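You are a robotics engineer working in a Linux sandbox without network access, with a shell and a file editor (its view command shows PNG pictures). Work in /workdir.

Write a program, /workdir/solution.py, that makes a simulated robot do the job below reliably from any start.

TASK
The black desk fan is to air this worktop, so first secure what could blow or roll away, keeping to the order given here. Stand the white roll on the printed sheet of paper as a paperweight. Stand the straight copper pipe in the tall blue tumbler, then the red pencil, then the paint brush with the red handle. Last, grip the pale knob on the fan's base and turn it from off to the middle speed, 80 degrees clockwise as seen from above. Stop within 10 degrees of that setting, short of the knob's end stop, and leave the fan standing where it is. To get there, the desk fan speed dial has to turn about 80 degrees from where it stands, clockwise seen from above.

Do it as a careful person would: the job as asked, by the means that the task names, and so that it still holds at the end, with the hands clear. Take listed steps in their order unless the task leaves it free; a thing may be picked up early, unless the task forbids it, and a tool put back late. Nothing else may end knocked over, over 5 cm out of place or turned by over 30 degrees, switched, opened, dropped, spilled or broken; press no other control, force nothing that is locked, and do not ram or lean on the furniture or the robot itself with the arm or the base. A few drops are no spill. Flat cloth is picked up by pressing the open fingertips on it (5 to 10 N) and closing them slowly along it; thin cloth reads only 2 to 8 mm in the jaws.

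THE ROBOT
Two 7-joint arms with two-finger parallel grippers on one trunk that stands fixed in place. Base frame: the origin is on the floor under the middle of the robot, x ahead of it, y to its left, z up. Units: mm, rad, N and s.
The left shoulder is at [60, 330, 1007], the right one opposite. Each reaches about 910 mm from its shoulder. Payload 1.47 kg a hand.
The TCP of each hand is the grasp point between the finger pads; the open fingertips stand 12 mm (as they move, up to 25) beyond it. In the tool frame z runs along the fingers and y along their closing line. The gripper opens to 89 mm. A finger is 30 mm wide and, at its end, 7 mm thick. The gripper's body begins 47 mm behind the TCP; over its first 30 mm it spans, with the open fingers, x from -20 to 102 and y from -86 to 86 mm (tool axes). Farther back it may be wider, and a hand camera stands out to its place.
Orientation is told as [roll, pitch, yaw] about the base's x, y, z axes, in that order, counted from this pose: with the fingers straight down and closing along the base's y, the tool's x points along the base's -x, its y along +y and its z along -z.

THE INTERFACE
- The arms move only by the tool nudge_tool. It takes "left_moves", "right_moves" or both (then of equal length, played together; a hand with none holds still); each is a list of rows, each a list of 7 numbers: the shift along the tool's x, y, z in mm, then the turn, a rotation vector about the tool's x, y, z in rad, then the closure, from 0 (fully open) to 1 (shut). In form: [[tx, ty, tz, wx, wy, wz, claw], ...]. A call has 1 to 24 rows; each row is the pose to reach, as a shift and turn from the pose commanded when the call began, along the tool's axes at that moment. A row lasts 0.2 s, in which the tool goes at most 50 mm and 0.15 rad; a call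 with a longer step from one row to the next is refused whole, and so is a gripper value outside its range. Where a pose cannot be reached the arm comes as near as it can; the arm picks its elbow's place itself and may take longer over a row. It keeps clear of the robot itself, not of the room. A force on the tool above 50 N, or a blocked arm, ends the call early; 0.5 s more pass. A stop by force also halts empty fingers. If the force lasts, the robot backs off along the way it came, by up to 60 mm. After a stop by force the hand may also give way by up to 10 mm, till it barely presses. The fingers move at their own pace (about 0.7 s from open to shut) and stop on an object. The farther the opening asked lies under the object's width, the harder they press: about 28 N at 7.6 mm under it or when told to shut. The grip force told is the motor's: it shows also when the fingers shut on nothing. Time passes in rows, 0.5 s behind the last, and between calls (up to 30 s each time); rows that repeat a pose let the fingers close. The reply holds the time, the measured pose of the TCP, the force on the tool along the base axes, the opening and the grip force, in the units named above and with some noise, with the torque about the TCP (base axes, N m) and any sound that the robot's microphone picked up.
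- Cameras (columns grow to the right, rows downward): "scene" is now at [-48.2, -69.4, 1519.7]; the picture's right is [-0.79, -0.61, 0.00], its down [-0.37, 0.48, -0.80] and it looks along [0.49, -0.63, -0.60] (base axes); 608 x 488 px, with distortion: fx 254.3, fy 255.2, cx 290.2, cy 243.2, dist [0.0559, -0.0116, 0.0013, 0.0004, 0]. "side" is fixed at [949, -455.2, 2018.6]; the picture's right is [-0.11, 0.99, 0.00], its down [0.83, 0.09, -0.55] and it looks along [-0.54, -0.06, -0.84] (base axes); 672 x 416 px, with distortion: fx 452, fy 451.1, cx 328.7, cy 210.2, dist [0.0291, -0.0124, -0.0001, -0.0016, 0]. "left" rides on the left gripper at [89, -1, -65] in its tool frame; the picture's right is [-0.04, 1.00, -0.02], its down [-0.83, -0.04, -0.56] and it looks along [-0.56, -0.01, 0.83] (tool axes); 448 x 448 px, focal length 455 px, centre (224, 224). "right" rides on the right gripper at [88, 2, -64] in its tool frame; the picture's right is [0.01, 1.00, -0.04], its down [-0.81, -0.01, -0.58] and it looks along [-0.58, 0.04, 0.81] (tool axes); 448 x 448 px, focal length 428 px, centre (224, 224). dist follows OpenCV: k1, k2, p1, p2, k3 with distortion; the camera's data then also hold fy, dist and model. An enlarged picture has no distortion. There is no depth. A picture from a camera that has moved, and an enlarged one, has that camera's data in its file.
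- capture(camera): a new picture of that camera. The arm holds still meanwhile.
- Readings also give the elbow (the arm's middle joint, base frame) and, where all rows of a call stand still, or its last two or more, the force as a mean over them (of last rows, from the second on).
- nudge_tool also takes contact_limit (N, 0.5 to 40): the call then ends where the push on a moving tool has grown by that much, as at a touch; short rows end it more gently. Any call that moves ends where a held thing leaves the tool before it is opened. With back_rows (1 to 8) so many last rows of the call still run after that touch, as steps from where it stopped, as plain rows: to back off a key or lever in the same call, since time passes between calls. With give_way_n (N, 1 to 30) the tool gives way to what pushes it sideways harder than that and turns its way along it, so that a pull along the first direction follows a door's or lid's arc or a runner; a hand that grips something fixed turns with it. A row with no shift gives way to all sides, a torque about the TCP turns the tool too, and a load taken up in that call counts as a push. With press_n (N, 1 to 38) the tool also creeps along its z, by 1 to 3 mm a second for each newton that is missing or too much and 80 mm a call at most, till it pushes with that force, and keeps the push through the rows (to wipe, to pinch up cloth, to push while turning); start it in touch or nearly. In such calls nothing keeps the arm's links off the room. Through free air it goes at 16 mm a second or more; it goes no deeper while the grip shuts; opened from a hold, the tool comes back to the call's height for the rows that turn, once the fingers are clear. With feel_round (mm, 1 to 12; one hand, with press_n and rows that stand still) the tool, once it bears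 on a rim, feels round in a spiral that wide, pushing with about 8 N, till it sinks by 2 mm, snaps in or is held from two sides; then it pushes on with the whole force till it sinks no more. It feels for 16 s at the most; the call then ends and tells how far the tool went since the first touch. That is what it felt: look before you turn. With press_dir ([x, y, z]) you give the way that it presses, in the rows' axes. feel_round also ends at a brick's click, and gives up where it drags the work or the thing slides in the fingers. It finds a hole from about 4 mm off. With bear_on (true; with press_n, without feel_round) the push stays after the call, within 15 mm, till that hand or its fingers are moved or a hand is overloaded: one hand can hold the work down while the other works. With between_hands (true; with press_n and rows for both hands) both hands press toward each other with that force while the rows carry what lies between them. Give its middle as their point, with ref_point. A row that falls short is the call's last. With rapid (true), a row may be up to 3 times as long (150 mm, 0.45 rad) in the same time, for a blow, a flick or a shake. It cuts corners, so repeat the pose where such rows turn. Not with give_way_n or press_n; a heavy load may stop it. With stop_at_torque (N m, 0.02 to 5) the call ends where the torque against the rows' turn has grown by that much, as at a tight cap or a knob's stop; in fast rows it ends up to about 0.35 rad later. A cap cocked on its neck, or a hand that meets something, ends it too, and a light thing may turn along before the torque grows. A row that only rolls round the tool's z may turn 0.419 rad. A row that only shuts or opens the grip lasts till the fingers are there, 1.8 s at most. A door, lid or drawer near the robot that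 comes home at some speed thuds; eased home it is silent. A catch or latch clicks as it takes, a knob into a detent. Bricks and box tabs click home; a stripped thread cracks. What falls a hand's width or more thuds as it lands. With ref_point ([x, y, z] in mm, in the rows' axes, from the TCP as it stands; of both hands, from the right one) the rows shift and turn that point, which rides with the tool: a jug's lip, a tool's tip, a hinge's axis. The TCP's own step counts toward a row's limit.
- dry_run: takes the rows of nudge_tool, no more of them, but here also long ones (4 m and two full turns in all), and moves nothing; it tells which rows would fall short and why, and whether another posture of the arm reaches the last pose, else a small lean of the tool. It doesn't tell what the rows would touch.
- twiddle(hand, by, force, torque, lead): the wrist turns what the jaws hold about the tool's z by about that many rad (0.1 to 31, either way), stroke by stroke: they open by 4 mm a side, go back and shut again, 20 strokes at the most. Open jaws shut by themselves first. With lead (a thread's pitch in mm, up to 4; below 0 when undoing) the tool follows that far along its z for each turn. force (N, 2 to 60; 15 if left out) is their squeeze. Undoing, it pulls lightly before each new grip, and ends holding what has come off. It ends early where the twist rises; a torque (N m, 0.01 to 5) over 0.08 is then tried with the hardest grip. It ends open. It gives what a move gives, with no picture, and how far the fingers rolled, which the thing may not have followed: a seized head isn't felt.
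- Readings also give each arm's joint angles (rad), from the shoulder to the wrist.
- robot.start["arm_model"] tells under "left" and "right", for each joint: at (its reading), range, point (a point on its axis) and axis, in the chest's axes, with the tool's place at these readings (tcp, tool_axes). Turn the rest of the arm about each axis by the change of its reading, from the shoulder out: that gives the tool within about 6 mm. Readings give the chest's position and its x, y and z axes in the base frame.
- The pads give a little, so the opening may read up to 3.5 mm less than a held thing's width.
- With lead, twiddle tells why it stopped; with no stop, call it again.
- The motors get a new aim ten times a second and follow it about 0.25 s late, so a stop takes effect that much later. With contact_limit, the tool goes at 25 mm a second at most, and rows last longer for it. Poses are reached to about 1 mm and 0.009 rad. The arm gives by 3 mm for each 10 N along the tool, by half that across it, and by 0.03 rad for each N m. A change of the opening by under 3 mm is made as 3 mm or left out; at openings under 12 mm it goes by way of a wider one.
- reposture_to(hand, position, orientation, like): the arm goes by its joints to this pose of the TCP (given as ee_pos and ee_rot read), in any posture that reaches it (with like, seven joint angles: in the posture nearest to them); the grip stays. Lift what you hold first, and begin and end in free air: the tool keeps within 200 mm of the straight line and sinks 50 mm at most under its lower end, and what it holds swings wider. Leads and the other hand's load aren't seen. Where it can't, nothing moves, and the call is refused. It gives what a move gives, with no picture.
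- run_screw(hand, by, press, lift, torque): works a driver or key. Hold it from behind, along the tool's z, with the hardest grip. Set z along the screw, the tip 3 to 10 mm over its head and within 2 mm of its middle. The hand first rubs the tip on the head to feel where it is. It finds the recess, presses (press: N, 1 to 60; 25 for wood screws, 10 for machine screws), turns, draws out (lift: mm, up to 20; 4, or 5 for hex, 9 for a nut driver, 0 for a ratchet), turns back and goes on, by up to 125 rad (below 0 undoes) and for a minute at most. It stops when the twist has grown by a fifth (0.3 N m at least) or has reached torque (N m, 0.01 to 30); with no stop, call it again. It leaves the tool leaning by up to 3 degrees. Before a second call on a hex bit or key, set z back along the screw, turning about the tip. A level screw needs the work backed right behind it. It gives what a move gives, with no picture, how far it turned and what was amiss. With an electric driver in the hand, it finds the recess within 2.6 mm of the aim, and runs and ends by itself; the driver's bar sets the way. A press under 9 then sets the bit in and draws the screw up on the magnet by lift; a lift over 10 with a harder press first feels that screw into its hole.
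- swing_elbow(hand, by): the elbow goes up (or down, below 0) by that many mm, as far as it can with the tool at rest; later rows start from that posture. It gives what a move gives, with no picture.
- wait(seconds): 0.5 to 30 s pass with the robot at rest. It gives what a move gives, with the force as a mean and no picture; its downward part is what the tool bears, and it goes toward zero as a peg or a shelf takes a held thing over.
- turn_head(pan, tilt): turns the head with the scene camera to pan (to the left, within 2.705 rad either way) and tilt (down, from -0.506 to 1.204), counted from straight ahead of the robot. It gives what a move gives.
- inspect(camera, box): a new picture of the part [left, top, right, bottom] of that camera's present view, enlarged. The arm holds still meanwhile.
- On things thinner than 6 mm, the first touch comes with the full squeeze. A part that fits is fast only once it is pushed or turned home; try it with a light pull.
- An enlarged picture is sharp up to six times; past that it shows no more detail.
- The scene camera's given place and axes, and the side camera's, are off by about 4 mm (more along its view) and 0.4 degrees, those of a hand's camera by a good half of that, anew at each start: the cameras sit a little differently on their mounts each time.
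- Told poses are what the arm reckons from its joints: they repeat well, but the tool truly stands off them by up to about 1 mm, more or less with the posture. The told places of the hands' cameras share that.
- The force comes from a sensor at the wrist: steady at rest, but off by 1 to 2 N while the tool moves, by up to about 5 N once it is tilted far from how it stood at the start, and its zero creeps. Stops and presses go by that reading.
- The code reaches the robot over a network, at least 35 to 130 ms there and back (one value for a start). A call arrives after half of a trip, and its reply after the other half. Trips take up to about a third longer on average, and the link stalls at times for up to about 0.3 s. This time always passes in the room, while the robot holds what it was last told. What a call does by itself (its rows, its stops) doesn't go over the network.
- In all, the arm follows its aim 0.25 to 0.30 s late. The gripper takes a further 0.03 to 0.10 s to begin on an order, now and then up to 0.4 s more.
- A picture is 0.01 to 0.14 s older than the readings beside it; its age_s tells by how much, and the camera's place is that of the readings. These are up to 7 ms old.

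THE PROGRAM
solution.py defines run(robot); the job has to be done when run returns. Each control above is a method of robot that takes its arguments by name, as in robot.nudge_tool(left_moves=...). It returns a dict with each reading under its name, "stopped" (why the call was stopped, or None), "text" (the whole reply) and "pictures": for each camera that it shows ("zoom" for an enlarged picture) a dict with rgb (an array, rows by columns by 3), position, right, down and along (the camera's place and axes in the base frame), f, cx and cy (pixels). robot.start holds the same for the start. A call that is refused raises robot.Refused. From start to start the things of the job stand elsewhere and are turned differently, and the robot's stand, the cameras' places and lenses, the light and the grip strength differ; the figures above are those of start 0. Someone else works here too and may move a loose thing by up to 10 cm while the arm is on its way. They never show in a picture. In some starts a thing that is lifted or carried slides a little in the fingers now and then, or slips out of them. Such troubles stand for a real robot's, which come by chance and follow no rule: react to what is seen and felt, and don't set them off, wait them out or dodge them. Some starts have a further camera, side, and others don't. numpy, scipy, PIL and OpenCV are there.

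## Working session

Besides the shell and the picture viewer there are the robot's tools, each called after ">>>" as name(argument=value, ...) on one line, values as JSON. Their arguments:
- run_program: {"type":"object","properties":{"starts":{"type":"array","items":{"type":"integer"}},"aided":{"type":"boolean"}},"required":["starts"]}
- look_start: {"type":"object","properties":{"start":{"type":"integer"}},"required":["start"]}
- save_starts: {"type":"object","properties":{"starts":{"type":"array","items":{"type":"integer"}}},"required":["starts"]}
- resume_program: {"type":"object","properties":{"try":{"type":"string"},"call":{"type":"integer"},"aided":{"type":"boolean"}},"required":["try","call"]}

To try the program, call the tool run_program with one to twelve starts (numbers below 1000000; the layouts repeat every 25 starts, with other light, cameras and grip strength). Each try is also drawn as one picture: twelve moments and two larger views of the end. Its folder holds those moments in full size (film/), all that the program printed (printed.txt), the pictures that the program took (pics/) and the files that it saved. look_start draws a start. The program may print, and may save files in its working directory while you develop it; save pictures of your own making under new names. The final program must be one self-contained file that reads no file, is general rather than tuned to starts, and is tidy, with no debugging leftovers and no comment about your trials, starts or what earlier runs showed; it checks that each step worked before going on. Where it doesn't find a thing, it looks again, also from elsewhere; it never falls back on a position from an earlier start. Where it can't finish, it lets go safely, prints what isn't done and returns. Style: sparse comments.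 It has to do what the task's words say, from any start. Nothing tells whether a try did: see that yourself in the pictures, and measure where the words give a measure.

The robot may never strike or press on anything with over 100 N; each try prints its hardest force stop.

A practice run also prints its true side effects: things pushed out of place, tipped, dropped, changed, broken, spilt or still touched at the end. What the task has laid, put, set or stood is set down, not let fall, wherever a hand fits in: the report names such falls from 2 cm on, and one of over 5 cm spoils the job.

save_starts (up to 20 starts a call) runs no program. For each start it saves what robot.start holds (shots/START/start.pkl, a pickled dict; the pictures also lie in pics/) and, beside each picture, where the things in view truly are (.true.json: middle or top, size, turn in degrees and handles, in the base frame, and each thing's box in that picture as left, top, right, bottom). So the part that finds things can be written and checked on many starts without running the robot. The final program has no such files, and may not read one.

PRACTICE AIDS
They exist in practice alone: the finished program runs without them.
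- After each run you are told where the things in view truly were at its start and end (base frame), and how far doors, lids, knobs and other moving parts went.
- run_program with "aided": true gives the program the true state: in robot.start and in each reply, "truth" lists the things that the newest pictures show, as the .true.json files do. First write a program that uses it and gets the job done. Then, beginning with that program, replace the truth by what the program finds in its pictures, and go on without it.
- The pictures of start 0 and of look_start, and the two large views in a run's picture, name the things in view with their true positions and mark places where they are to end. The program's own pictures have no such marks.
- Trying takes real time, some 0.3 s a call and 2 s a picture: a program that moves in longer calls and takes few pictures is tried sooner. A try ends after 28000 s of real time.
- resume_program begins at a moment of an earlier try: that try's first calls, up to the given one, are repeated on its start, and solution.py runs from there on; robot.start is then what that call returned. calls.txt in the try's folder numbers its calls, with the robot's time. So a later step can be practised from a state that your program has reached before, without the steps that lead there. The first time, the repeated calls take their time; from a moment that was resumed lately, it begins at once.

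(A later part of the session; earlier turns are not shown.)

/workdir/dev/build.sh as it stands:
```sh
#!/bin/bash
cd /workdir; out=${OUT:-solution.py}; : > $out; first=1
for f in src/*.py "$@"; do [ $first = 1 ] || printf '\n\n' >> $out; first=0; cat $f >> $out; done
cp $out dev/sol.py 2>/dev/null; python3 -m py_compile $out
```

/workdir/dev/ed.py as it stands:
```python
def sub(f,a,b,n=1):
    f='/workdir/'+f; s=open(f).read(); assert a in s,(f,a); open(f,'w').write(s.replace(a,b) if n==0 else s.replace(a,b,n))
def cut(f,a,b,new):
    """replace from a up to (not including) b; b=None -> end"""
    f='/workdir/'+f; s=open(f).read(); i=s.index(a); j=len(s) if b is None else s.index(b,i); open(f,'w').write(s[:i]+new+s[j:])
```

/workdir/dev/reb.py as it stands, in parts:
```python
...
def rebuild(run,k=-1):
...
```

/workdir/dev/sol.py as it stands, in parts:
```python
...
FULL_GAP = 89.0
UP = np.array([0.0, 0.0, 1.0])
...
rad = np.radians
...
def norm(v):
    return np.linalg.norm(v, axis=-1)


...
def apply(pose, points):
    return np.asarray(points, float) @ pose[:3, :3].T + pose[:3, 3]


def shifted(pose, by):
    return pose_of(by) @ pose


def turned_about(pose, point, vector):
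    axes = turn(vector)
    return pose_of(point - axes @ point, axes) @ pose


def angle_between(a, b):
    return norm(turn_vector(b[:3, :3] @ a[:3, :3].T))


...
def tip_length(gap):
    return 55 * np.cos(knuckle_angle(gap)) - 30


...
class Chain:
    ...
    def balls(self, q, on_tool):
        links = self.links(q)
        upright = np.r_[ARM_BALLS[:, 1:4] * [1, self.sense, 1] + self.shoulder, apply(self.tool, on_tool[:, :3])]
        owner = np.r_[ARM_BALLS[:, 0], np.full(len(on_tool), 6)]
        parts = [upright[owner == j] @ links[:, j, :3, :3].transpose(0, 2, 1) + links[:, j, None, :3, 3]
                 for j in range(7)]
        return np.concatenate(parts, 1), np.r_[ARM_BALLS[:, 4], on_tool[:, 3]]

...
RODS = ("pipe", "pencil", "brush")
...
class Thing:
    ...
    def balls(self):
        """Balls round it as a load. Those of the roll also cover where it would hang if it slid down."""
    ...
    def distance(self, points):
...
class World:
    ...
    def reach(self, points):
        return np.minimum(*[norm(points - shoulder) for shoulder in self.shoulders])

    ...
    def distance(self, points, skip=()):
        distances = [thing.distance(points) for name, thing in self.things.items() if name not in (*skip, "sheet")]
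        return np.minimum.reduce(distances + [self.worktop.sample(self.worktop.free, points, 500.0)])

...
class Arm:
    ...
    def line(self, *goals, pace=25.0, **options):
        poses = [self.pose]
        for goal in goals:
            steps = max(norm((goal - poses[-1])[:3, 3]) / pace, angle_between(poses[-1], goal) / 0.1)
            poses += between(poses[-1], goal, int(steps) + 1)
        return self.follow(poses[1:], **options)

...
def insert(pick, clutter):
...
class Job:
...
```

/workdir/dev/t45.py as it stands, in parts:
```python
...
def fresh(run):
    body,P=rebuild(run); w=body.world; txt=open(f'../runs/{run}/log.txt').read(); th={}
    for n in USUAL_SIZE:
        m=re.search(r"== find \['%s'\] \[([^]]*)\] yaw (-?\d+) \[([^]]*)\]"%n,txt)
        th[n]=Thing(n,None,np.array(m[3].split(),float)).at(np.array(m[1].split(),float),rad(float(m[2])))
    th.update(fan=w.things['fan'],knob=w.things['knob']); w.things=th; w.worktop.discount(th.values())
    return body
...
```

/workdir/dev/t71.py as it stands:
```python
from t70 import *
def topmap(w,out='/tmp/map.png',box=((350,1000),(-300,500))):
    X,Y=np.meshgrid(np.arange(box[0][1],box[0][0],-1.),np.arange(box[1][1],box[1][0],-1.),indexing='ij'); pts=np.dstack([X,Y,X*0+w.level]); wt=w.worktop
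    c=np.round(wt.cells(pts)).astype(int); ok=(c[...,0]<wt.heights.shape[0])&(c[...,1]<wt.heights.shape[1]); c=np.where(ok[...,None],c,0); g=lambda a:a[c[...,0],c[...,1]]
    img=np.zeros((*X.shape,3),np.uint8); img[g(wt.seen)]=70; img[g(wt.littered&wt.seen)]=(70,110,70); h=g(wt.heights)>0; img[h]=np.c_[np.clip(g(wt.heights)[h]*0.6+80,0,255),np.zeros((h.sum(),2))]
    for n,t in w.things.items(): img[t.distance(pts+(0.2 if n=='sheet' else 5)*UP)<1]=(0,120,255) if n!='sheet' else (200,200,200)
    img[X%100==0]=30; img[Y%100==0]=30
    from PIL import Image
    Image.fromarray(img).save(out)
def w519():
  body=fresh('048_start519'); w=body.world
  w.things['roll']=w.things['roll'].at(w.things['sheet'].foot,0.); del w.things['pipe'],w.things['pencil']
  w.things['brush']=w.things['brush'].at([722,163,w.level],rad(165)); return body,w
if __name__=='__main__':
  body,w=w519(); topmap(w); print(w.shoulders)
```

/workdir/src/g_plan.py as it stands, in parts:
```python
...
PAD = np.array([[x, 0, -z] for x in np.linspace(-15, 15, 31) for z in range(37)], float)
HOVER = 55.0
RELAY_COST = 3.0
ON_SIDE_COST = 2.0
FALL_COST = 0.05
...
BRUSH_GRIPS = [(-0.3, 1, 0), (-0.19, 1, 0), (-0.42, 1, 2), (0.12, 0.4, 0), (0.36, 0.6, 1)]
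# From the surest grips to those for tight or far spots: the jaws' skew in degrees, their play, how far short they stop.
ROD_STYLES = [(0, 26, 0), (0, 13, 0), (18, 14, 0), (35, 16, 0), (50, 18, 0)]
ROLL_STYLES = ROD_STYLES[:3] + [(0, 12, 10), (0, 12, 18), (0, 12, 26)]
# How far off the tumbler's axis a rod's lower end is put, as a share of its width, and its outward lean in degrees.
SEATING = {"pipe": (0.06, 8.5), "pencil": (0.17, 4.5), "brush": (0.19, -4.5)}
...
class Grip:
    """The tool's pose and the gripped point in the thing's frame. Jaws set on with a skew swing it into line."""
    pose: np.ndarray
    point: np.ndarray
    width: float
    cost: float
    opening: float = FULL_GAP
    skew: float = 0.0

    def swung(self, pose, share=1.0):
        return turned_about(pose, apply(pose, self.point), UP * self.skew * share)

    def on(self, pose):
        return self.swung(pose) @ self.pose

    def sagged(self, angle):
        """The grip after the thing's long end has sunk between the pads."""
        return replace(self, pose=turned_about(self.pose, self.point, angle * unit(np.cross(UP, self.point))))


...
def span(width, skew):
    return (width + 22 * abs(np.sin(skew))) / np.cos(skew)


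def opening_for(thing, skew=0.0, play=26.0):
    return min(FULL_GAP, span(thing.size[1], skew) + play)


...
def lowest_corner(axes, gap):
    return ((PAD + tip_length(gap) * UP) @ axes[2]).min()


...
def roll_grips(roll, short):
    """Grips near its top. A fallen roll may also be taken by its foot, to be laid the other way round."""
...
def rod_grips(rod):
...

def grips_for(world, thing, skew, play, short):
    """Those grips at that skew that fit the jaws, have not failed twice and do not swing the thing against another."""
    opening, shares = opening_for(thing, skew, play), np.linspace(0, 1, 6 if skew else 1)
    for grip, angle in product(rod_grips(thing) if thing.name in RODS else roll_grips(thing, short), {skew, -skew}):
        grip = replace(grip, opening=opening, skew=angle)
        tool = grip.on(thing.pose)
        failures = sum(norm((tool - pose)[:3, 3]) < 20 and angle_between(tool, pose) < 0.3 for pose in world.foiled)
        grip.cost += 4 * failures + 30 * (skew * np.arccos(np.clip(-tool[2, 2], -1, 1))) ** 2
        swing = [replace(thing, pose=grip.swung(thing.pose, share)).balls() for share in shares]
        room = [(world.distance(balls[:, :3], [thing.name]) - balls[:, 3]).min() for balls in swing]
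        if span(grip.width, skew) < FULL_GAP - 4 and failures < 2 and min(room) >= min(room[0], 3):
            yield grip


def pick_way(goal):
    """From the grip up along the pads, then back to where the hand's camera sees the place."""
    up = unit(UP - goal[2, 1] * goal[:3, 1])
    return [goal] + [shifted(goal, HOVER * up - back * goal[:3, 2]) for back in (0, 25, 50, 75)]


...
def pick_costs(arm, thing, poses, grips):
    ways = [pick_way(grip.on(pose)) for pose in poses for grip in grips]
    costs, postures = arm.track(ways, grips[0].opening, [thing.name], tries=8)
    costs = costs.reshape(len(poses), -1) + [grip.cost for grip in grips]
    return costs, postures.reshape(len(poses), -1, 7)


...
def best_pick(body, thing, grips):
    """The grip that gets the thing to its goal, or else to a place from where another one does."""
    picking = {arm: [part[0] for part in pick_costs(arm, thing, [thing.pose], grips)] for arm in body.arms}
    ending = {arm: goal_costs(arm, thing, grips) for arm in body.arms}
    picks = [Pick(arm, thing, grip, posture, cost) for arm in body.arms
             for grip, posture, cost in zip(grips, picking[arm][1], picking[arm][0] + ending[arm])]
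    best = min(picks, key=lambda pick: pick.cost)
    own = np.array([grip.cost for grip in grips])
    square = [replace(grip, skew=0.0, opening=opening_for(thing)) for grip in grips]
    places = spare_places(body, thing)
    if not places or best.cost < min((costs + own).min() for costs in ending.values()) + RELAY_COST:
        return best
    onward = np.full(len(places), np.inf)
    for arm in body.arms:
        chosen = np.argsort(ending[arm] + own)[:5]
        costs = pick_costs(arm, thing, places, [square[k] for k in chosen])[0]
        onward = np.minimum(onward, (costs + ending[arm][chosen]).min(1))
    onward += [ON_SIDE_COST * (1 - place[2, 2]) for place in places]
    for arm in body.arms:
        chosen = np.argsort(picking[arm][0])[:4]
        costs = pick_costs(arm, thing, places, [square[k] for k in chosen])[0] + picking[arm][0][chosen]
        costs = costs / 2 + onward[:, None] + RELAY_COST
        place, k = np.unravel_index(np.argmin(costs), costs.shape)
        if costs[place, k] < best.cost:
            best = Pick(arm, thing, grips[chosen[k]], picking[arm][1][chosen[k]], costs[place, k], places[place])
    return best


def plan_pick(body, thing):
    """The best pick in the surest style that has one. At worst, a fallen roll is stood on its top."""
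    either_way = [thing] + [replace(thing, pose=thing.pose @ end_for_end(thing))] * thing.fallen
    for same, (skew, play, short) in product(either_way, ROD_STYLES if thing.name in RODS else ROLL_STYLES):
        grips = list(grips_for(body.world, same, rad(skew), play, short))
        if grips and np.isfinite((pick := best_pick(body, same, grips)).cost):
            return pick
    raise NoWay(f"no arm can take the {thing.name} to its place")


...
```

```bash
cd /workdir && d=$(ls -d runs/051*); echo $d; grep -E "plan_pick|TROUBLE|STOP|grasp>close_on|set_down>(lower|jaws)|share|find \['roll" $d/log.txt | grep -v feel_level | cut -c1-190 | head -40; dev/build.sh dev/x_res519.py dev/x_log.py
```

```text
runs/051_start513
== find ['roll'] [ 849.6 -809.3  857.4] yaw 0 [71.  71.  96.1]  cpu1
== plan_pick [] right tilt 80 u along 0 72 skew 0.0 open 83 cost 6.4 RELAY cpu27
== share roll 1.0
== share roll 1.0
  145 t752.9 nudge r take>grasp>close_on>feel [ 819.5 -801.8  930.7] F [-2.9  4.4 -0.8] M [-0.18, -0.24, -0.49] g 82.8  
  146 t754.3 nudge r take>grasp>close_on>jaws [ 819.3 -801.9  930.9] F [-3.1  4.3 -0.8] M [-0.16, -0.25, -0.5] g 67.6  
  175 t809.5 nudge r take>set_down>lower>feel [-196.9 -499.4  937.6] F [-2.9  5.2 -0.5] M [-0.1, 0.04, 0.14] g 67.6  
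  176 t811.5 nudge r take>set_down>lower>feel [-196.6 -499.6  932.9] F [-2.4  5.1 -0.5] M [-0.1, 0.05, 0.09] g 67.6 STOP stopped in row 7 (right hand): the force on the tool changed by as mu
  177 t813.1 nudge r take>set_down>jaws [-195.4 -499.1  932.8] F [-2.5  4.9  0.4] M [-0.14, 0.02, 0.11] g 88.4  
== find ['roll'] [-185.2 -528.   857.4] yaw 0 [71.  71.  95.6]  cpu1
== plan_pick [] right tilt 20 u along 0 72 skew 0.0 open 89 cost 1.4  cpu3
== share roll 1.0
== share roll 1.0
  214 t866.3 nudge r take>grasp>close_on>feel [-186.1 -526.5  933.3] F [-0.4  1.3 -0.2] M [-0.21, -0.04, -0.01] g 88.4  
  215 t867.7 nudge r take>grasp>close_on>jaws [-186.1 -526.6  933.4] F [-0.6  1.5 -0.1] M [-0.22, -0.06, 0.0] g 70.8  
  230 t890.7 nudge r set_down>lower>feel [ 389.3 -833.1  939.7] F [ 0.6  0.8 -1. ] M [-0.12, 0.12, 0.0] g 70.8  
  231 t893.5 nudge r set_down>lower>feel [ 390.  -833.3  932.4] F [0.4 0.8 0.5] M [-0.09, 0.08, 0.01] g 70.8 STOP stopped in row 11 (right hand): the force on the tool changed by as much as 
  232 t895.1 nudge r set_down>jaws [ 390.1 -833.3  932.4] F [0.2 0.6 0.3] M [-0.08, 0.06, 0.01] g 88.8  
== find ['roll'] [ 389.6 -834.2  857.4] yaw 0 [71.1 71.1 95.7]  cpu5
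```

```bash
cd /workdir; python3 - <<'EOF'
import sys; sys.path.insert(0,'dev')
from ed import *
sub('src/g_plan.py','''    onward += [ON_SIDE_COST * (1 - place[2, 2]) for place in places]
''','''    onward += [ON_SIDE_COST * (1 - place[2, 2]) + CARRY_COST * norm(place[:3, 3] - thing.foot) for place in places]
''')
sub('src/g_plan.py','''RELAY_COST = 3.0
''','''RELAY_COST = 2.5
CARRY_COST = 0.003
''')
EOF
dev/build.sh dev/x_res519.py dev/x_log.py
```

```text
(no output)
```

>>> resume_program(try="047_start519", call=527)

```text
start 519: the program ran to its end; ended at 1338 s after 167 calls; force stops 0; side effects: none; picture: runs/052_start519/film.png
truly, at the start (base frame, mm): masking film roll middle [819.0, 206.0, 900.0], turned 80.0 degrees; delivery note middle [789.0, -135.0, 854.0], its own corners [[718.0, -36.0, 854.0], [672.0, -169.0, 854.0], [860.0, -235.0, 854.0], [907.0, -102.0, 854.0]], 100% lying open; copper pipe offcut middle [578.0, 63.0, 860.0], turned 153.0 degrees; tall tumbler middle [621.0, -22.0, 939.0], turned -86.0 degrees; carpenters pencil middle [459.0, -76.0, 857.0], turned -95.0 degrees; paint brush middle [779.0, 105.0, 861.0], turned -12.0 degrees; desk fan speed dial middle [548.0, -467.0, 898.0], turned to 0.0 degrees (shut 0.0, open 120.0); desk fan vanes middle [571.0, -452.0, 1105.0], turned to 0.0 degrees (shut 0.0, open 180.0); drink shaker lid middle [636.0, 250.0, 1037.0], turned 153.0 degrees
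truly, at the end (base frame, mm): masking film roll middle [786.0, -134.0, 901.0], turned 21.0 degrees; delivery note middle [789.0, -135.0, 854.0], its own corners [[719.0, -36.0, 854.0], [672.0, -168.0, 854.0], [860.0, -235.0, 854.0], [907.0, -102.0, 854.0]], 100% lying open; copper pipe offcut middle [626.0, -30.0, 914.0], turned -88.0 degrees; tall tumbler middle [621.0, -22.0, 939.0], turned -86.0 degrees; carpenters pencil middle [600.0, -13.0, 917.0], turned -23.0 degrees; paint brush middle [722.0, 163.0, 861.0], turned -15.0 degrees; desk fan speed dial middle [548.0, -467.0, 898.0], turned to 0.0 degrees (shut 0.0, open 120.0)
truly, parts that move: desk fan speed dial turns from 0 (shut) to 120 (open) degrees: 0 at the start, 0 to 0 on the way, 0 at the end; desk fan vanes turns from 0 (shut) to 180 (open) degrees: 0 at the start, 0 to 0 on the way, 0 at the end; shallow glass cupboard door turns from 0 (shut) to 100 (open) degrees: 0 at the start, 0 to 0 on the way, 0 at the end
Stopped because no arm can take the brush to its place. Not done: stand the brush in the tumbler, turn the knob to the middle speed.
```

```bash
cd /workdir && d=$(ls -d runs/052*); echo $d; grep -E "plan_pick|TROUBLE|STOP|grasp>close_on|set_down>(lower|jaws)|share|find \['brush" $d/log.txt | grep -v feel_level | cut -c1-190 | head -40
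```

```text
runs/052_start519
== find ['brush'] [720.6 163.4 853.4] yaw 164 [211.3  49.1  17. ]  cpu1
!! plan_pick [] NoWay no arm can take the brush to its place
TROUBLE NoWay no arm can take the brush to its place 
== find ['brush'] [720.5 163.6 853.4] yaw 164 [210.8  49.1  17. ]  cpu1
!! plan_pick [] NoWay no arm can take the brush to its place
TROUBLE NoWay no arm can take the brush to its place 
== find ['brush'] [720.6 163.6 853.4] yaw 164 [211.6  49.4  17. ]  cpu1
!! plan_pick [] NoWay no arm can take the brush to its place
TROUBLE NoWay no arm can take the brush to its place 
== find ['brush'] [720.8 163.1 853.4] yaw 164 [211.4  49.   17. ]  cpu1
!! plan_pick [] NoWay no arm can take the brush to its place
TROUBLE NoWay no arm can take the brush to its place 
== find ['brush'] [720.8 163.5 853.4] yaw 164 [211.   49.2  17. ]  cpu1
!! plan_pick [] NoWay no arm can take the brush to its place
TROUBLE NoWay no arm can take the brush to its place 
== find ['brush'] [721.1 164.9 853.4] yaw 164 [211.8  49.3  17. ]  cpu1
!! plan_pick [] NoWay no arm can take the brush to its place
TROUBLE NoWay no arm can take the brush to its place 
== find ['brush'] [721.  163.5 853.4] yaw 164 [211.3  48.9  17. ]  cpu1
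!! plan_pick [] NoWay no arm can take the brush to its place
TROUBLE NoWay no arm can take the brush to its place 
== find ['brush'] [720.7 163.5 853.4] yaw 164 [211.1  48.8  17. ]  cpu1
!! plan_pick [] NoWay no arm can take the brush to its place
TROUBLE NoWay no arm can take the brush to its place 
== find ['brush'] [720.3 164.9 853.4] yaw 164 [211.   49.2  17. ]  cpu1
!! plan_pick [] NoWay no arm can take the brush to its place
TROUBLE NoWay no arm can take the brush to its place 
== find ['brush'] [721.  163.4 853.4] yaw 164 [211.4  49.4  17. ]  cpu1
!! plan_pick [] NoWay no arm can take the brush to its place
TROUBLE NoWay no arm can take the brush to its place 
```

```bash
cd /workdir; python3 - <<'EOF'
import sys; sys.path.insert(0,'dev')
from ed import *
cut('src/g_plan.py','# From the surest grips','# How far off the tumbler','''# From the surest grips to those for tight or far spots: skew and lean in degrees, the jaws' play, how short they stop.
ROD_STYLES = [(0, 0, 26, 0), (0, 0, 13, 0), (18, 0, 14, 0), (0, 11, 14, 0), (35, 0, 16, 0), (18, 11, 14, 0),
              (50, 0, 18, 0), (35, 11, 16, 0)]
ROLL_STYLES = ROD_STYLES[:3] + [(0, lean, 12 + lean / 2, short) for lean in (0, 11) for short in (10, 18, 26)]
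''')
sub('src/g_plan.py','''    """The tool's pose and the gripped point in the thing's frame. Jaws set on with a skew swing it into line."""''',
'''    """The tool's pose and the gripped point in the thing's frame. Jaws set on skewed or leaning turn it into line."""''')
sub('src/g_plan.py','''    skew: float = 0.0

''','''    skew: float = 0.0
    lean: float = 0.0

''')
sub('src/g_plan.py','''        return self.swung(pose) @ self.pose
''','''        tool = self.swung(pose) @ self.pose
        tool = turned_about(tool, apply(pose, self.point), self.lean * np.cross(UP, tool[:3, 1]))
        return shifted(tool, self.width / 2 * abs(self.lean) * UP)
''')
sub('src/g_plan.py','''    return ((PAD + tip_length(gap) * UP) @ axes[2]).min()
''','''    return ((PAD + tip_length(gap) * UP) @ axes[2]).min() - gap / 2 * abs(axes[2, 1])
''')
cut('src/g_plan.py','def grips_for(','def pick_way(','''def grips_for(world, thing, style):
    """The grips in that style that fit the jaws, have not failed twice and do not swing the thing against another."""
    skew, lean, play, short = *rad(style[:2]), *style[2:]
    opening, shares = opening_for(thing, skew, play), np.linspace(0, 1, 6 if skew else 1)
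    square = rod_grips(thing) if thing.name in RODS else roll_grips(thing, short)
    for grip, skewed, leaning in product(square, {skew, -skew}, {lean, -lean}):
        grip = replace(grip, opening=opening, skew=skewed, lean=leaning)
        tool = grip.on(thing.pose)
        failures = sum(norm((tool - pose)[:3, 3]) < 20 and angle_between(tool, pose) < 0.3 for pose in world.foiled)
        grip.cost += 4 * failures + 30 * (skew * np.arccos(np.clip(-tool[2, 2], -1, 1))) ** 2
        swing = [replace(thing, pose=grip.swung(thing.pose, share)).balls() for share in shares]
        room = [(world.distance(balls[:, :3], [thing.name]) - balls[:, 3]).min() for balls in swing]
        if span(grip.width, skew) < FULL_GAP - 4 and failures < 2 and min(room) >= min(room[0], 3):
            yield grip


''')
sub('src/g_plan.py','''    for same, (skew, play, short) in product(either_way, ROD_STYLES if thing.name in RODS else ROLL_STYLES):
        grips = list(grips_for(body.world, same, rad(skew), play, short))
''','''    for same, style in product(either_way, ROD_STYLES if thing.name in RODS else ROLL_STYLES):
        grips = list(grips_for(body.world, same, style))
''')
sub('src/g_plan.py','replace(grip, skew=0.0, opening=opening_for(thing))','replace(grip, skew=0.0, lean=0.0, opening=opening_for(thing))')
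EOF
dev/build.sh dev/x_log.py; cd dev; cat > t73.py <<'EOF'
from t71 import *
def pickable(body,thing,ws=(1,.25,0)):
    for body.wariness in ws:
      for st in ROD_STYLES if thing.name in RODS else ROLL_STYLES:
        grips=list(grips_for(body.world,thing,st))
        c=min([pick_costs(arm,thing,[thing.pose],grips)[0].min() for arm in body.arms]) if grips else np.inf
        if np.isfinite(c): return body.wariness,st,round(c,1)
if __name__=='__main__':
  for f in sys.argv[1:]:
    if f=='052':
        body,P=rebuild('052_start519'); w=body.world; name='brush'; t=w.things[name]; topmap(w)
    elif f=='519': body,w=w519(); name='brush'; t=w.things[name]
    else: run,name,kind,th=pickle.load(open(f,'rb')); body=fresh(run); w=body.world; w.things=th; t=th[name]
    print(f[-10:],name,'r',round(w.reach(t.middle)),'gap',round(float(w.distance(t.middle,[name]))-t.size[1]/2),pickable(body,t),flush=True)
EOF
time ./par.sh t73.py 052 519 /tmp/np2_{428_6,428_7,429_2,430_3,434_1,440_2,444_24,444_5}.pkl
```

```text
052 brush r 697 gap -23 (0.25, (0, 11, 14, 0), (1.9))
519 brush r 698 gap 31 (1, (18, 11, 14, 0), (2.3))
_428_6.pkl roll r 768 gap 52 None
_428_7.pkl roll r 718 gap 1 None
_429_2.pkl roll r 904 gap 55 (1, (0, 0, 12.0, 18), (2.8))
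_430_3.pkl roll r 927 gap 12 None
_434_1.pkl roll r 896 gap 47 None
_440_2.pkl roll r 818 gap 24 None
444_24.pkl brush r 770 gap 91 (0.25, (18, 11, 14, 0), (4.4))
_444_5.pkl roll r 711 gap 26 (1, (0, 11, 17.5, 18), (3.5))
real	1m32.663s
user	2m36.151s
sys	0m6.678s
```

```bash
cd /workdir && grep "== survey" runs/052_start519/log.txt | cut -c1-700; python3 - <<'EOF'
import sys; sys.path.insert(0,'dev')
from ed import *
sub('src/g_plan.py','''[(0, lean, 12 + lean / 2, short) for lean in (0, 11) for short in (10, 18, 26)]''','''[(0, 0, 12, short) for short in (10, 18, 26)]''')
EOF
cat >> dev/x_res519.py <<'EOF'
_ready=Job.get_ready
def ready(self):
    _ready(self)
    for n in ('pipe','pencil'): self.world.things.pop(n,None)
Job.get_ready=ready
EOF
dev/build.sh dev/x_res519.py dev/x_log.py
```

```text
== survey [] 857.5 sheet [ 783.9 -136.8  857.5] yaw 160 [201.1 142.6   0.5]  | tumbler [617.8 -25.3 857.5] yaw 0 [ 71.3  71.3 173.1]  | pencil [676.2 172.2 857.5] yaw 156 [151.9  20.8   7. ]  | brush [716.9 156.2 857.5] yaw 164 [217.3  55.1  17. ]  | fan [ 546.9 -468.9  857.5] yaw -148 [372.7 372.7 372.7]  | knob [ 546.9 -468.9  891.6] yaw -148 [30.2 30.2 24.5]  cpu23
```

>>> resume_program(try="047_start519", call=527)

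```text
start 519: the program ran to its end; ended at 1302 s after 239 calls; force stops 0; side effects: none; picture: runs/053_start519/film.png
truly, at the start (base frame, mm): masking film roll middle [819.0, 206.0, 900.0], turned 80.0 degrees; delivery note middle [789.0, -135.0, 854.0], its own corners [[718.0, -36.0, 854.0], [672.0, -169.0, 854.0], [860.0, -235.0, 854.0], [907.0, -102.0, 854.0]], 100% lying open; copper pipe offcut middle [578.0, 63.0, 860.0], turned 153.0 degrees; tall tumbler middle [621.0, -22.0, 939.0], turned -86.0 degrees; carpenters pencil middle [459.0, -76.0, 857.0], turned -95.0 degrees; paint brush middle [779.0, 105.0, 861.0], turned -12.0 degrees; desk fan speed dial middle [548.0, -467.0, 898.0], turned to 0.0 degrees (shut 0.0, open 120.0); desk fan vanes middle [571.0, -452.0, 1105.0], turned to 0.0 degrees (shut 0.0, open 180.0); drink shaker lid middle [636.0, 250.0, 1037.0], turned 153.0 degrees
truly, at the end (base frame, mm): masking film roll middle [786.0, -134.0, 901.0], turned 21.0 degrees; delivery note middle [789.0, -135.0, 854.0], its own corners [[719.0, -36.0, 854.0], [672.0, -168.0, 854.0], [860.0, -235.0, 854.0], [907.0, -102.0, 854.0]], 100% lying open; copper pipe offcut middle [617.0, -36.0, 914.0], turned -149.0 degrees; tall tumbler middle [621.0, -22.0, 939.0], turned -86.0 degrees; paint brush middle [617.0, -23.0, 961.0], turned -129.0 degrees; desk fan speed dial middle [548.0, -467.0, 898.0], turned to 0.0 degrees (shut 0.0, open 120.0)
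truly, parts that move: desk fan speed dial turns from 0 (shut) to 120 (open) degrees: 0 at the start, 0 to 0 on the way, 0 at the end; desk fan vanes turns from 0 (shut) to 180 (open) degrees: 0 at the start, 0 to 0 on the way, 0 at the end; shallow glass cupboard door turns from 0 (shut) to 100 (open) degrees: 0 at the start, 0 to 0 on the way, 0 at the end; outer curved door turns from 0 (shut) to 80 (open) degrees: 0 at the start, 0 to 0 on the way, 0 at the end
```

```bash
cd /workdir && d=$(ls -d runs/053*); echo $d; grep -E "plan_pick|TROUBLE|STOP|grasp>close_on|set_down>(lower|jaws)|share|find \['brush" $d/log.txt | grep -v feel_level | cut -c1-190 | head -30; cat > dev/x_lean.py <<'EOF'
ROD_STYLES.insert(0,(18,11,14,0))
Job.set_knob=lambda self: None
EOF
dev/build.sh dev/x_lean.py dev/x_log.py
```

```text
runs/053_start519
== find ['brush'] [721.4 163.2 853. ] yaw 164 [213.   49.8  17. ]  cpu1
== plan_pick [] left tilt 45 u along -64 0 skew 0.3 open 74 cost 9.5 RELAY cpu39
== share brush 1.0
== share brush 0.98
  130 t1124.2 nudge l take>grasp>close_on>lower>feel [777.2 142.  887.2] F [0.  0.1 0.1] M [-0.03, 0.0, -0.01] g 73.3  
  131 t1126.3 nudge l take>grasp>close_on>lower>feel [777.9 140.7 883.6] F [-0.5  0.5  1.3] M [-0.05, 0.01, -0.01] g 73.3 STOP stopped in row 8 (left hand): the force on the tool changed by 
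  132 t1127.2 nudge l take>grasp>close_on>move [778.  140.  885.6] F [0.1 0.  0.2] M [-0.02, 0.03, 0.01] g 73.3  
  133 t1129.3 nudge l take>grasp>close_on>jaws [778.  138.4 892. ] F [0.  0.1 1.7] M [-0.04, 0.02, -0.02] g 0.0 STOP stopped in row 3 (left hand): the held thing left the tool; the commanded
  134 t1131.1 nudge l take>grasp>close_on>jaws [778.7 138.3 891.2] F [0.  0.3 0.1] M [-0.05, 0.01, -0.03] g 72.8  
TROUBLE Trouble the jaws did not close on the brush as they should 
== find ['brush'] [714.9 166.1 853. ] yaw -163 [214.4  49.6  17. ]  cpu1
== plan_pick [] right tilt 60 u along 77 0 skew 0.0 open 63 cost 8.3 RELAY cpu14
== share brush 1.0
== share brush 1.0
  168 t1193.8 nudge r take>grasp>close_on>lower>feel [633.2 141.8 880.7] F [-0.1 -1.2 -0.4] M [0.09, -0.07, 0.13] g 62.7  
  169 t1196.1 nudge r take>grasp>close_on>lower>feel [633.6 141.5 876.5] F [ 0.4 -0.9  0.6] M [0.04, -0.05, 0.13] g 62.7 STOP stopped in row 8 (right hand): the force on the tool changed by 
  170 t1196.9 nudge r take>grasp>close_on>move [634.  141.4 879.6] F [-0.4 -1.4 -0.3] M [0.09, -0.06, 0.14] g 62.7  
  171 t1198.5 nudge r take>grasp>close_on>jaws [634.2 141.3 879.8] F [-0.4 -1.2 -0.3] M [0.1, -0.09, 0.12] g 29.3  
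  187 t1220.1 nudge r take>set_down>lower>feel [495.5 -42.5 886.2] F [ 0.2 -1.1 -0.6] M [0.01, 0.01, 0.07] g 29.3  
  188 t1222.4 nudge r take>set_down>lower>feel [495.5 -42.  879.8] F [ 0.1 -1.   0.1] M [0.11, -0.03, 0.03] g 29.3 STOP stopped in row 9 (right hand): the force on the tool changed by as muc
  189 t1224.0 nudge r take>set_down>jaws [495.4 -41.9 879.8] F [ 0.1 -1.   0. ] M [0.07, -0.02, 0.05] g 75.2  
== find ['brush'] [519.2  38.7 853. ] yaw -107 [213.5  48.7  17. ]  cpu1
== plan_pick [] left tilt 0 d along -64 0 skew 0.0 open 75 cost 1.9  cpu5
== share brush 1.0
== share brush 1.0
  208 t1257.6 nudge l take>grasp>close_on>lower>feel [537.6 100.3 874.6] F [0.3 0.2 0.5] M [-0.06, 0.04, 0.01] g 74.8  
  209 t1259.6 nudge l take>grasp>close_on>lower>feel [538.  100.  871.1] F [ 0.4 -0.3  0.4] M [0.0, 0.01, 0.01] g 74.8 STOP stopped in row 7 (left hand): the force on the tool changed by as 
  210 t1260.4 nudge l take>grasp>close_on>move [536.6 100.3 877.3] F [ 0.2 -0.1 -0.1] M [0.01, 0.03, 0.0] g 74.8  
  211 t1262.0 nudge l take>grasp>close_on>jaws [536.6 100.2 877.3] F [0.1 0.  0. ] M [-0.01, 0.02, 0.0] g 47.5  
== share tumbler 1.0
```

```bash
cd /workdir; cat > dev/x_lean.py <<'EOF'
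ROD_STYLES.insert(0,(0,11,14,0))
Job.set_knob=lambda self: None
EOF
dev/build.sh dev/x_lean.py dev/x_log.py
```

```text
(no output)
```

>>> run_program(starts=[519,503,510], aided=true)

```text
start 519: the program ran to its end; ended at 972 s after 621 calls; force stops 0; side effects: none; picture: runs/054_start519/film.png
truly, at the start (base frame, mm): masking film roll middle [819.0, 206.0, 900.0], turned 80.0 degrees; delivery note middle [789.0, -135.0, 854.0], its own corners [[718.0, -36.0, 854.0], [672.0, -169.0, 854.0], [860.0, -235.0, 854.0], [907.0, -102.0, 854.0]], 100% lying open; copper pipe offcut middle [578.0, 63.0, 860.0], turned 153.0 degrees; tall tumbler middle [621.0, -22.0, 939.0], turned -86.0 degrees; carpenters pencil middle [459.0, -76.0, 857.0], turned -95.0 degrees; paint brush middle [779.0, 105.0, 861.0], turned -12.0 degrees; desk fan speed dial middle [548.0, -467.0, 898.0], turned to 0.0 degrees (shut 0.0, open 120.0); desk fan vanes middle [571.0, -452.0, 1105.0], turned to 0.0 degrees (shut 0.0, open 180.0); drink shaker lid middle [636.0, 250.0, 1037.0], turned 153.0 degrees
truly, at the end (base frame, mm): masking film roll middle [758.0, -124.0, 901.0], turned 92.0 degrees; delivery note middle [789.0, -136.0, 854.0], its own corners [[721.0, -34.0, 854.0], [670.0, -165.0, 854.0], [856.0, -237.0, 854.0], [907.0, -106.0, 854.0]], 100% lying open; copper pipe offcut middle [628.0, -1.0, 914.0], turned 6.0 degrees; tall tumbler middle [621.0, -22.0, 939.0], turned -85.0 degrees; carpenters pencil middle [644.0, -31.0, 917.0], turned -19.0 degrees; paint brush middle [618.0, -17.0, 962.0], turned 26.0 degrees; desk fan speed dial middle [548.0, -467.0, 898.0], turned to 0.0 degrees (shut 0.0, open 120.0)
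truly, parts that move: desk fan speed dial turns from 0 (shut) to 120 (open) degrees: 0 at the start, 0 to 0 on the way, 0 at the end; desk fan vanes turns from 0 (shut) to 180 (open) degrees: 0 at the start, 0 to 0 on the way, 0 at the end; shallow glass cupboard door turns from 0 (shut) to 100 (open) degrees: 0 at the start, 0 to 0 on the way, 0 at the end; outer curved door turns from 0 (shut) to 80 (open) degrees: 0 at the start, 0 to 0 on the way, 0 at the end

start 503: the program ran to its end; ended at 487 s after 310 calls; force stops 0; side effects: none; picture: runs/054_start503/film.png
truly, at the start (base frame, mm): masking film roll middle [827.0, 254.0, 907.0], turned 51.0 degrees; delivery note middle [808.0, -92.0, 860.0], its own corners [[734.0, 6.0, 860.0], [690.0, -129.0, 860.0], [882.0, -191.0, 860.0], [926.0, -56.0, 860.0]], 100% lying open; copper pipe offcut middle [570.0, 186.0, 867.0], turned 5.0 degrees; tall tumbler middle [537.0, 96.0, 946.0], turned -163.0 degrees; carpenters pencil middle [488.0, -63.0, 863.0], turned 150.0 degrees; paint brush middle [780.0, 118.0, 868.0], turned -178.0 degrees; desk fan speed dial middle [567.0, -385.0, 905.0], turned to 0.0 degrees (shut 0.0, open 120.0); desk fan vanes middle [594.0, -381.0, 1115.0], turned to 0.0 degrees (shut 0.0, open 180.0)
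truly, at the end (base frame, mm): masking film roll middle [784.0, -85.0, 907.0], turned -9.0 degrees; delivery note middle [808.0, -92.0, 860.0], its own corners [[734.0, 7.0, 860.0], [690.0, -129.0, 860.0], [882.0, -191.0, 860.0], [926.0, -56.0, 860.0]], 100% lying open; copper pipe offcut middle [552.0, 104.0, 922.0], turned 174.0 degrees; tall tumbler middle [537.0, 96.0, 946.0], turned -163.0 degrees; carpenters pencil middle [550.0, 90.0, 924.0], turned 10.0 degrees; paint brush middle [540.0, 98.0, 969.0], turned -2.0 degrees; desk fan speed dial middle [567.0, -385.0, 905.0], turned to 0.0 degrees (shut 0.0, open 120.0)
truly, parts that move: desk fan speed dial turns from 0 (shut) to 120 (open) degrees: 0 at the start, 0 to 0 on the way, 0 at the end; desk fan vanes turns from 0 (shut) to 180 (open) degrees: 0 at the start, 0 to 0 on the way, 0 at the end; shallow glass cupboard door turns from 0 (shut) to 100 (open) degrees: 0 at the start, 0 to 0 on the way, 0 at the end; shallow china cupboard door turns from 0 (shut) to 100 (open) degrees: 0 at the start, 0 to 0 on the way, 0 at the end

start 510: the program ran to its end; ended at 485 s after 324 calls; force stops 0; side effects: none; picture: runs/054_start510/film.png
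truly, at the start (base frame, mm): masking film roll middle [507.0, 798.0, 992.0], turned -46.0 degrees; delivery note middle [713.0, 507.0, 944.0], its own corners [[582.0, 541.0, 943.0], [637.0, 395.0, 943.0], [844.0, 473.0, 944.0], [789.0, 619.0, 943.0]], 100% lying open; copper pipe offcut middle [285.0, 579.0, 951.0], turned 61.0 degrees; tall tumbler middle [440.0, 396.0, 1038.0], turned 162.0 degrees; carpenters pencil middle [284.0, 446.0, 947.0], turned 141.0 degrees; paint brush middle [546.0, 669.0, 952.0], turned -139.0 degrees; desk fan speed dial middle [701.0, 107.0, 993.0], turned to 0.0 degrees (shut 0.0, open 120.0); drink shaker lid middle [323.0, 759.0, 1141.0], turned 136.0 degrees; drink shaker middle [323.0, 759.0, 1027.0], turned 136.0 degrees
truly, at the end (base frame, mm): masking film roll middle [714.0, 507.0, 992.0], turned 163.0 degrees; delivery note middle [714.0, 505.0, 944.0], its own corners [[582.0, 536.0, 943.0], [640.0, 391.0, 943.0], [846.0, 474.0, 944.0], [788.0, 619.0, 944.0]], 100% lying open; copper pipe offcut middle [446.0, 412.0, 1011.0], turned -97.0 degrees; tall tumbler middle [441.0, 396.0, 1038.0], turned 162.0 degrees; carpenters pencil middle [458.0, 398.0, 1011.0], turned 86.0 degrees; paint brush middle [440.0, 397.0, 1062.0], turned 45.0 degrees; desk fan speed dial middle [701.0, 107.0, 993.0], turned to 0.0 degrees (shut 0.0, open 120.0)
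truly, parts that move: desk fan speed dial turns from 0 (shut) to 120 (open) degrees: 0 at the start, 0 to 0 on the way, 0 at the end; desk fan vanes turns from 0 (shut) to 180 (open) degrees: 0 at the start, 0 to 0 on the way, 0 at the end; shallow glass cupboard door turns from 0 (shut) to 100 (open) degrees: 0 at the start, 0 to 0 on the way, 0 at the end
```

```bash
cd /workdir && for d in runs/054*; do echo $d; grep -E "plan_pick|TROUBLE|grasp>close_on>jaws" $d/log.txt | cut -c1-170 | head -30; done
```

```text
runs/054_start503
== plan_pick [] left tilt 40 u along 0 71 skew 0.0 open 89 cost 4.3  cpu6
  157 t223.9 nudge l take>grasp>close_on>jaws [825.7 251.8 935.1] F [ 0.1  0.1 -0.6] M [0.03, -0.06, -0.02] g 69.2  
== plan_pick [] right tilt 45 u along 45 0 skew 0.0 open 27 cost 4.3  cpu4
  204 t298.4 nudge r take>grasp>close_on>jaws [519.2 188.  890.6] F [-0.1  0.6  0.3] M [-0.04, -0.01, -0.04] g 11.6  
== plan_pick [] right tilt 45 u along 48 0 skew 0.0 open 27 cost 3.6  cpu5
  242 t366.5 nudge r take>grasp>close_on>jaws [449.7 -33.5 890.4] F [-0.3  0.3  0.8] M [-0.07, -0.03, -0.02] g 12.8  
== plan_pick [] left tilt 15 u along -64 0 skew 0.0 open 63 cost 3.1  cpu6
  281 t432.6 nudge l take>grasp>close_on>jaws [714.8 110.8 891.4] F [ 0.3 -0.7 -0.3] M [0.1, 0.01, 0.01] g 49.2  
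runs/054_start510
== plan_pick [] left tilt 40 d along 0 73 skew 0.0 open 89 cost 0.9  cpu3
  155 t217.7 nudge l take>grasp>close_on>jaws [ 508.9  795.2 1020.6] F [-0.1  0.   0.2] M [-0.05, 0.01, 0.01] g 72.3  
== plan_pick [] left tilt 30 u along 49 0 skew 0.0 open 28 cost 4.4  cpu4
  211 t302.7 nudge l take>grasp>close_on>jaws [263.7 531.2 974.8] F [0.1 0.4 0.7] M [-0.07, 0.0, 0.01] g 12.8  
== plan_pick [] left tilt 45 u along 52 0 skew 0.0 open 28 cost 3.7  cpu4
  246 t358.3 nudge l take>grasp>close_on>jaws [248.1 481.1 974.9] F [ 0.3 -0.5  0.1] M [0.07, 0.01, -0.04] g 14.1  
== plan_pick [] left tilt 0 d along -69 0 skew 0.0 open 68 cost 1.9  cpu4
  289 t427.9 nudge l take>grasp>close_on>jaws [499.  622.3 971.5] F [0.4 0.1 2.5] M [-0.01, 0.02, 0.0] g 54.7  
runs/054_start519
== plan_pick [] left tilt 70 u along 0 69 skew 0.0 open 89 cost 4.9  cpu6
  153 t229.9 nudge l take>grasp>close_on>jaws [818.7 211.7 924.5] F [0.  0.3 0.1] M [-0.01, -0.03, 0.0] g 68.9  
TROUBLE Trouble the arm was stopped: stopped (left hand): the held thing left the tool; the commanded pose is now the measured one 
== plan_pick [] left tilt 30 d along 0 71 skew 0.0 open 89 cost 5.8 RELAY cpu6
  235 t356.4 nudge l take>grasp>close_on>jaws [742.5 328.9 891.2] F [0.2 0.1 0.3] M [0.0, 0.0, 0.0] g 68.9  
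TROUBLE Trouble the arm was stopped: stopped (left hand): the held thing left the tool; the commanded pose is now the measured one 
== plan_pick [] left tilt 70 u along 0 57 skew 0.0 open 89 cost 5.3  cpu5
  286 t431.5 nudge l take>grasp>close_on>jaws [810.6 276.1 913. ] F [-0.1  0.4  0.5] M [0.04, 0.05, -0.04] g 69.3  
== plan_pick [] right tilt 45 u along 44 0 skew 0.0 open 25 cost 4.0  cpu4
  357 t551.9 nudge r take>grasp>close_on>jaws [530.1  76.9 885.2] F [-0.9 -0.8  1.9] M [-0.02, -0.11, 0.05] g 11.7  
== plan_pick [] right tilt 45 u along 47 0 skew 0.0 open 27 cost 3.7  cpu5
  393 t610.7 nudge r take>grasp>close_on>jaws [ 449.1 -119.7  884.7] F [ 0.4 -0.8 -0.1] M [0.09, -0.01, 0.06] g 12.8  
== plan_pick [] left tilt 30 d along 25 0 skew 0.0 open 63 cost 6.9 RELAY cpu6
  444 t695.5 nudge l take>grasp>close_on>jaws [747.1 108.  885.4] F [0.  0.9 1.3] M [-0.04, -0.1, 0.0] g 21.1  
TROUBLE Trouble the brush slipped out of the fingers 
== plan_pick [] left tilt 30 u along -40 0 skew 0.0 open 63 cost 7.1 RELAY cpu6
  474 t743.5 nudge l take>grasp>close_on>jaws [801.9  94.6 896.4] F [-1.3 -1.4  7.9] M [0.0, 0.05, 0.01] g 0.0  
  475 t745.5 nudge l take>grasp>close_on>jaws [801.8  94.5 896.4] F [ 0.1 -0.1  0.2] M [-0.02, 0.02, 0.02] g 62.7  
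TROUBLE Trouble the jaws did not close on the brush as they should 
== plan_pick [] left tilt 30 d along 77 0 skew 0.0 open 64 cost 6.9 RELAY cpu7
  517 t805.7 nudge l take>grasp>close_on>jaws [685.   88.1 886.7] F [ 0.1 -0.1  0.5] M [-0.02, -0.02, -0.01] g 29.3  
TROUBLE Trouble the brush slipped out of the fingers 
== plan_pick [] left tilt 45 u along 26 0 skew 0.0 open 62 cost 6.8 RELAY cpu7
  556 t862.2 nudge l take>grasp>close_on>jaws [729.5 106.5 885.2] F [0.3 0.  0.3] M [-0.05, 0.02, -0.02] g 20.9  
== plan_pick [] right tilt 0 d along -64 0 skew 0.0 open 58 cost 2.0  cpu4
  597 t927.2 nudge r take>grasp>close_on>jaws [ 598.  -163.4  881.8] F [-0.5 -0.9  0.3] M [0.08, -0.08, 0.0] g 49.3  
```

```bash
cd /workdir && python3 - <<'EOF'
import sys; sys.path.insert(0,'dev')
from ed import *
cut('src/g_plan.py','ROD_STYLES = ','ROLL_STYLES = ','''ROD_STYLES = [(0, 0, 26, 0), (0, 0, 13, 0), (18, 0, 14, 0), (35, 0, 16, 0),
              (0, 11, 14, 0), (50, 0, 18, 0), (18, 11, 14, 0), (35, 11, 16, 0)]
''')
EOF
dev/build.sh; awk 'length>120' solution.py; dev/build.sh dev/x_log.py
```

```text
(no output)
```

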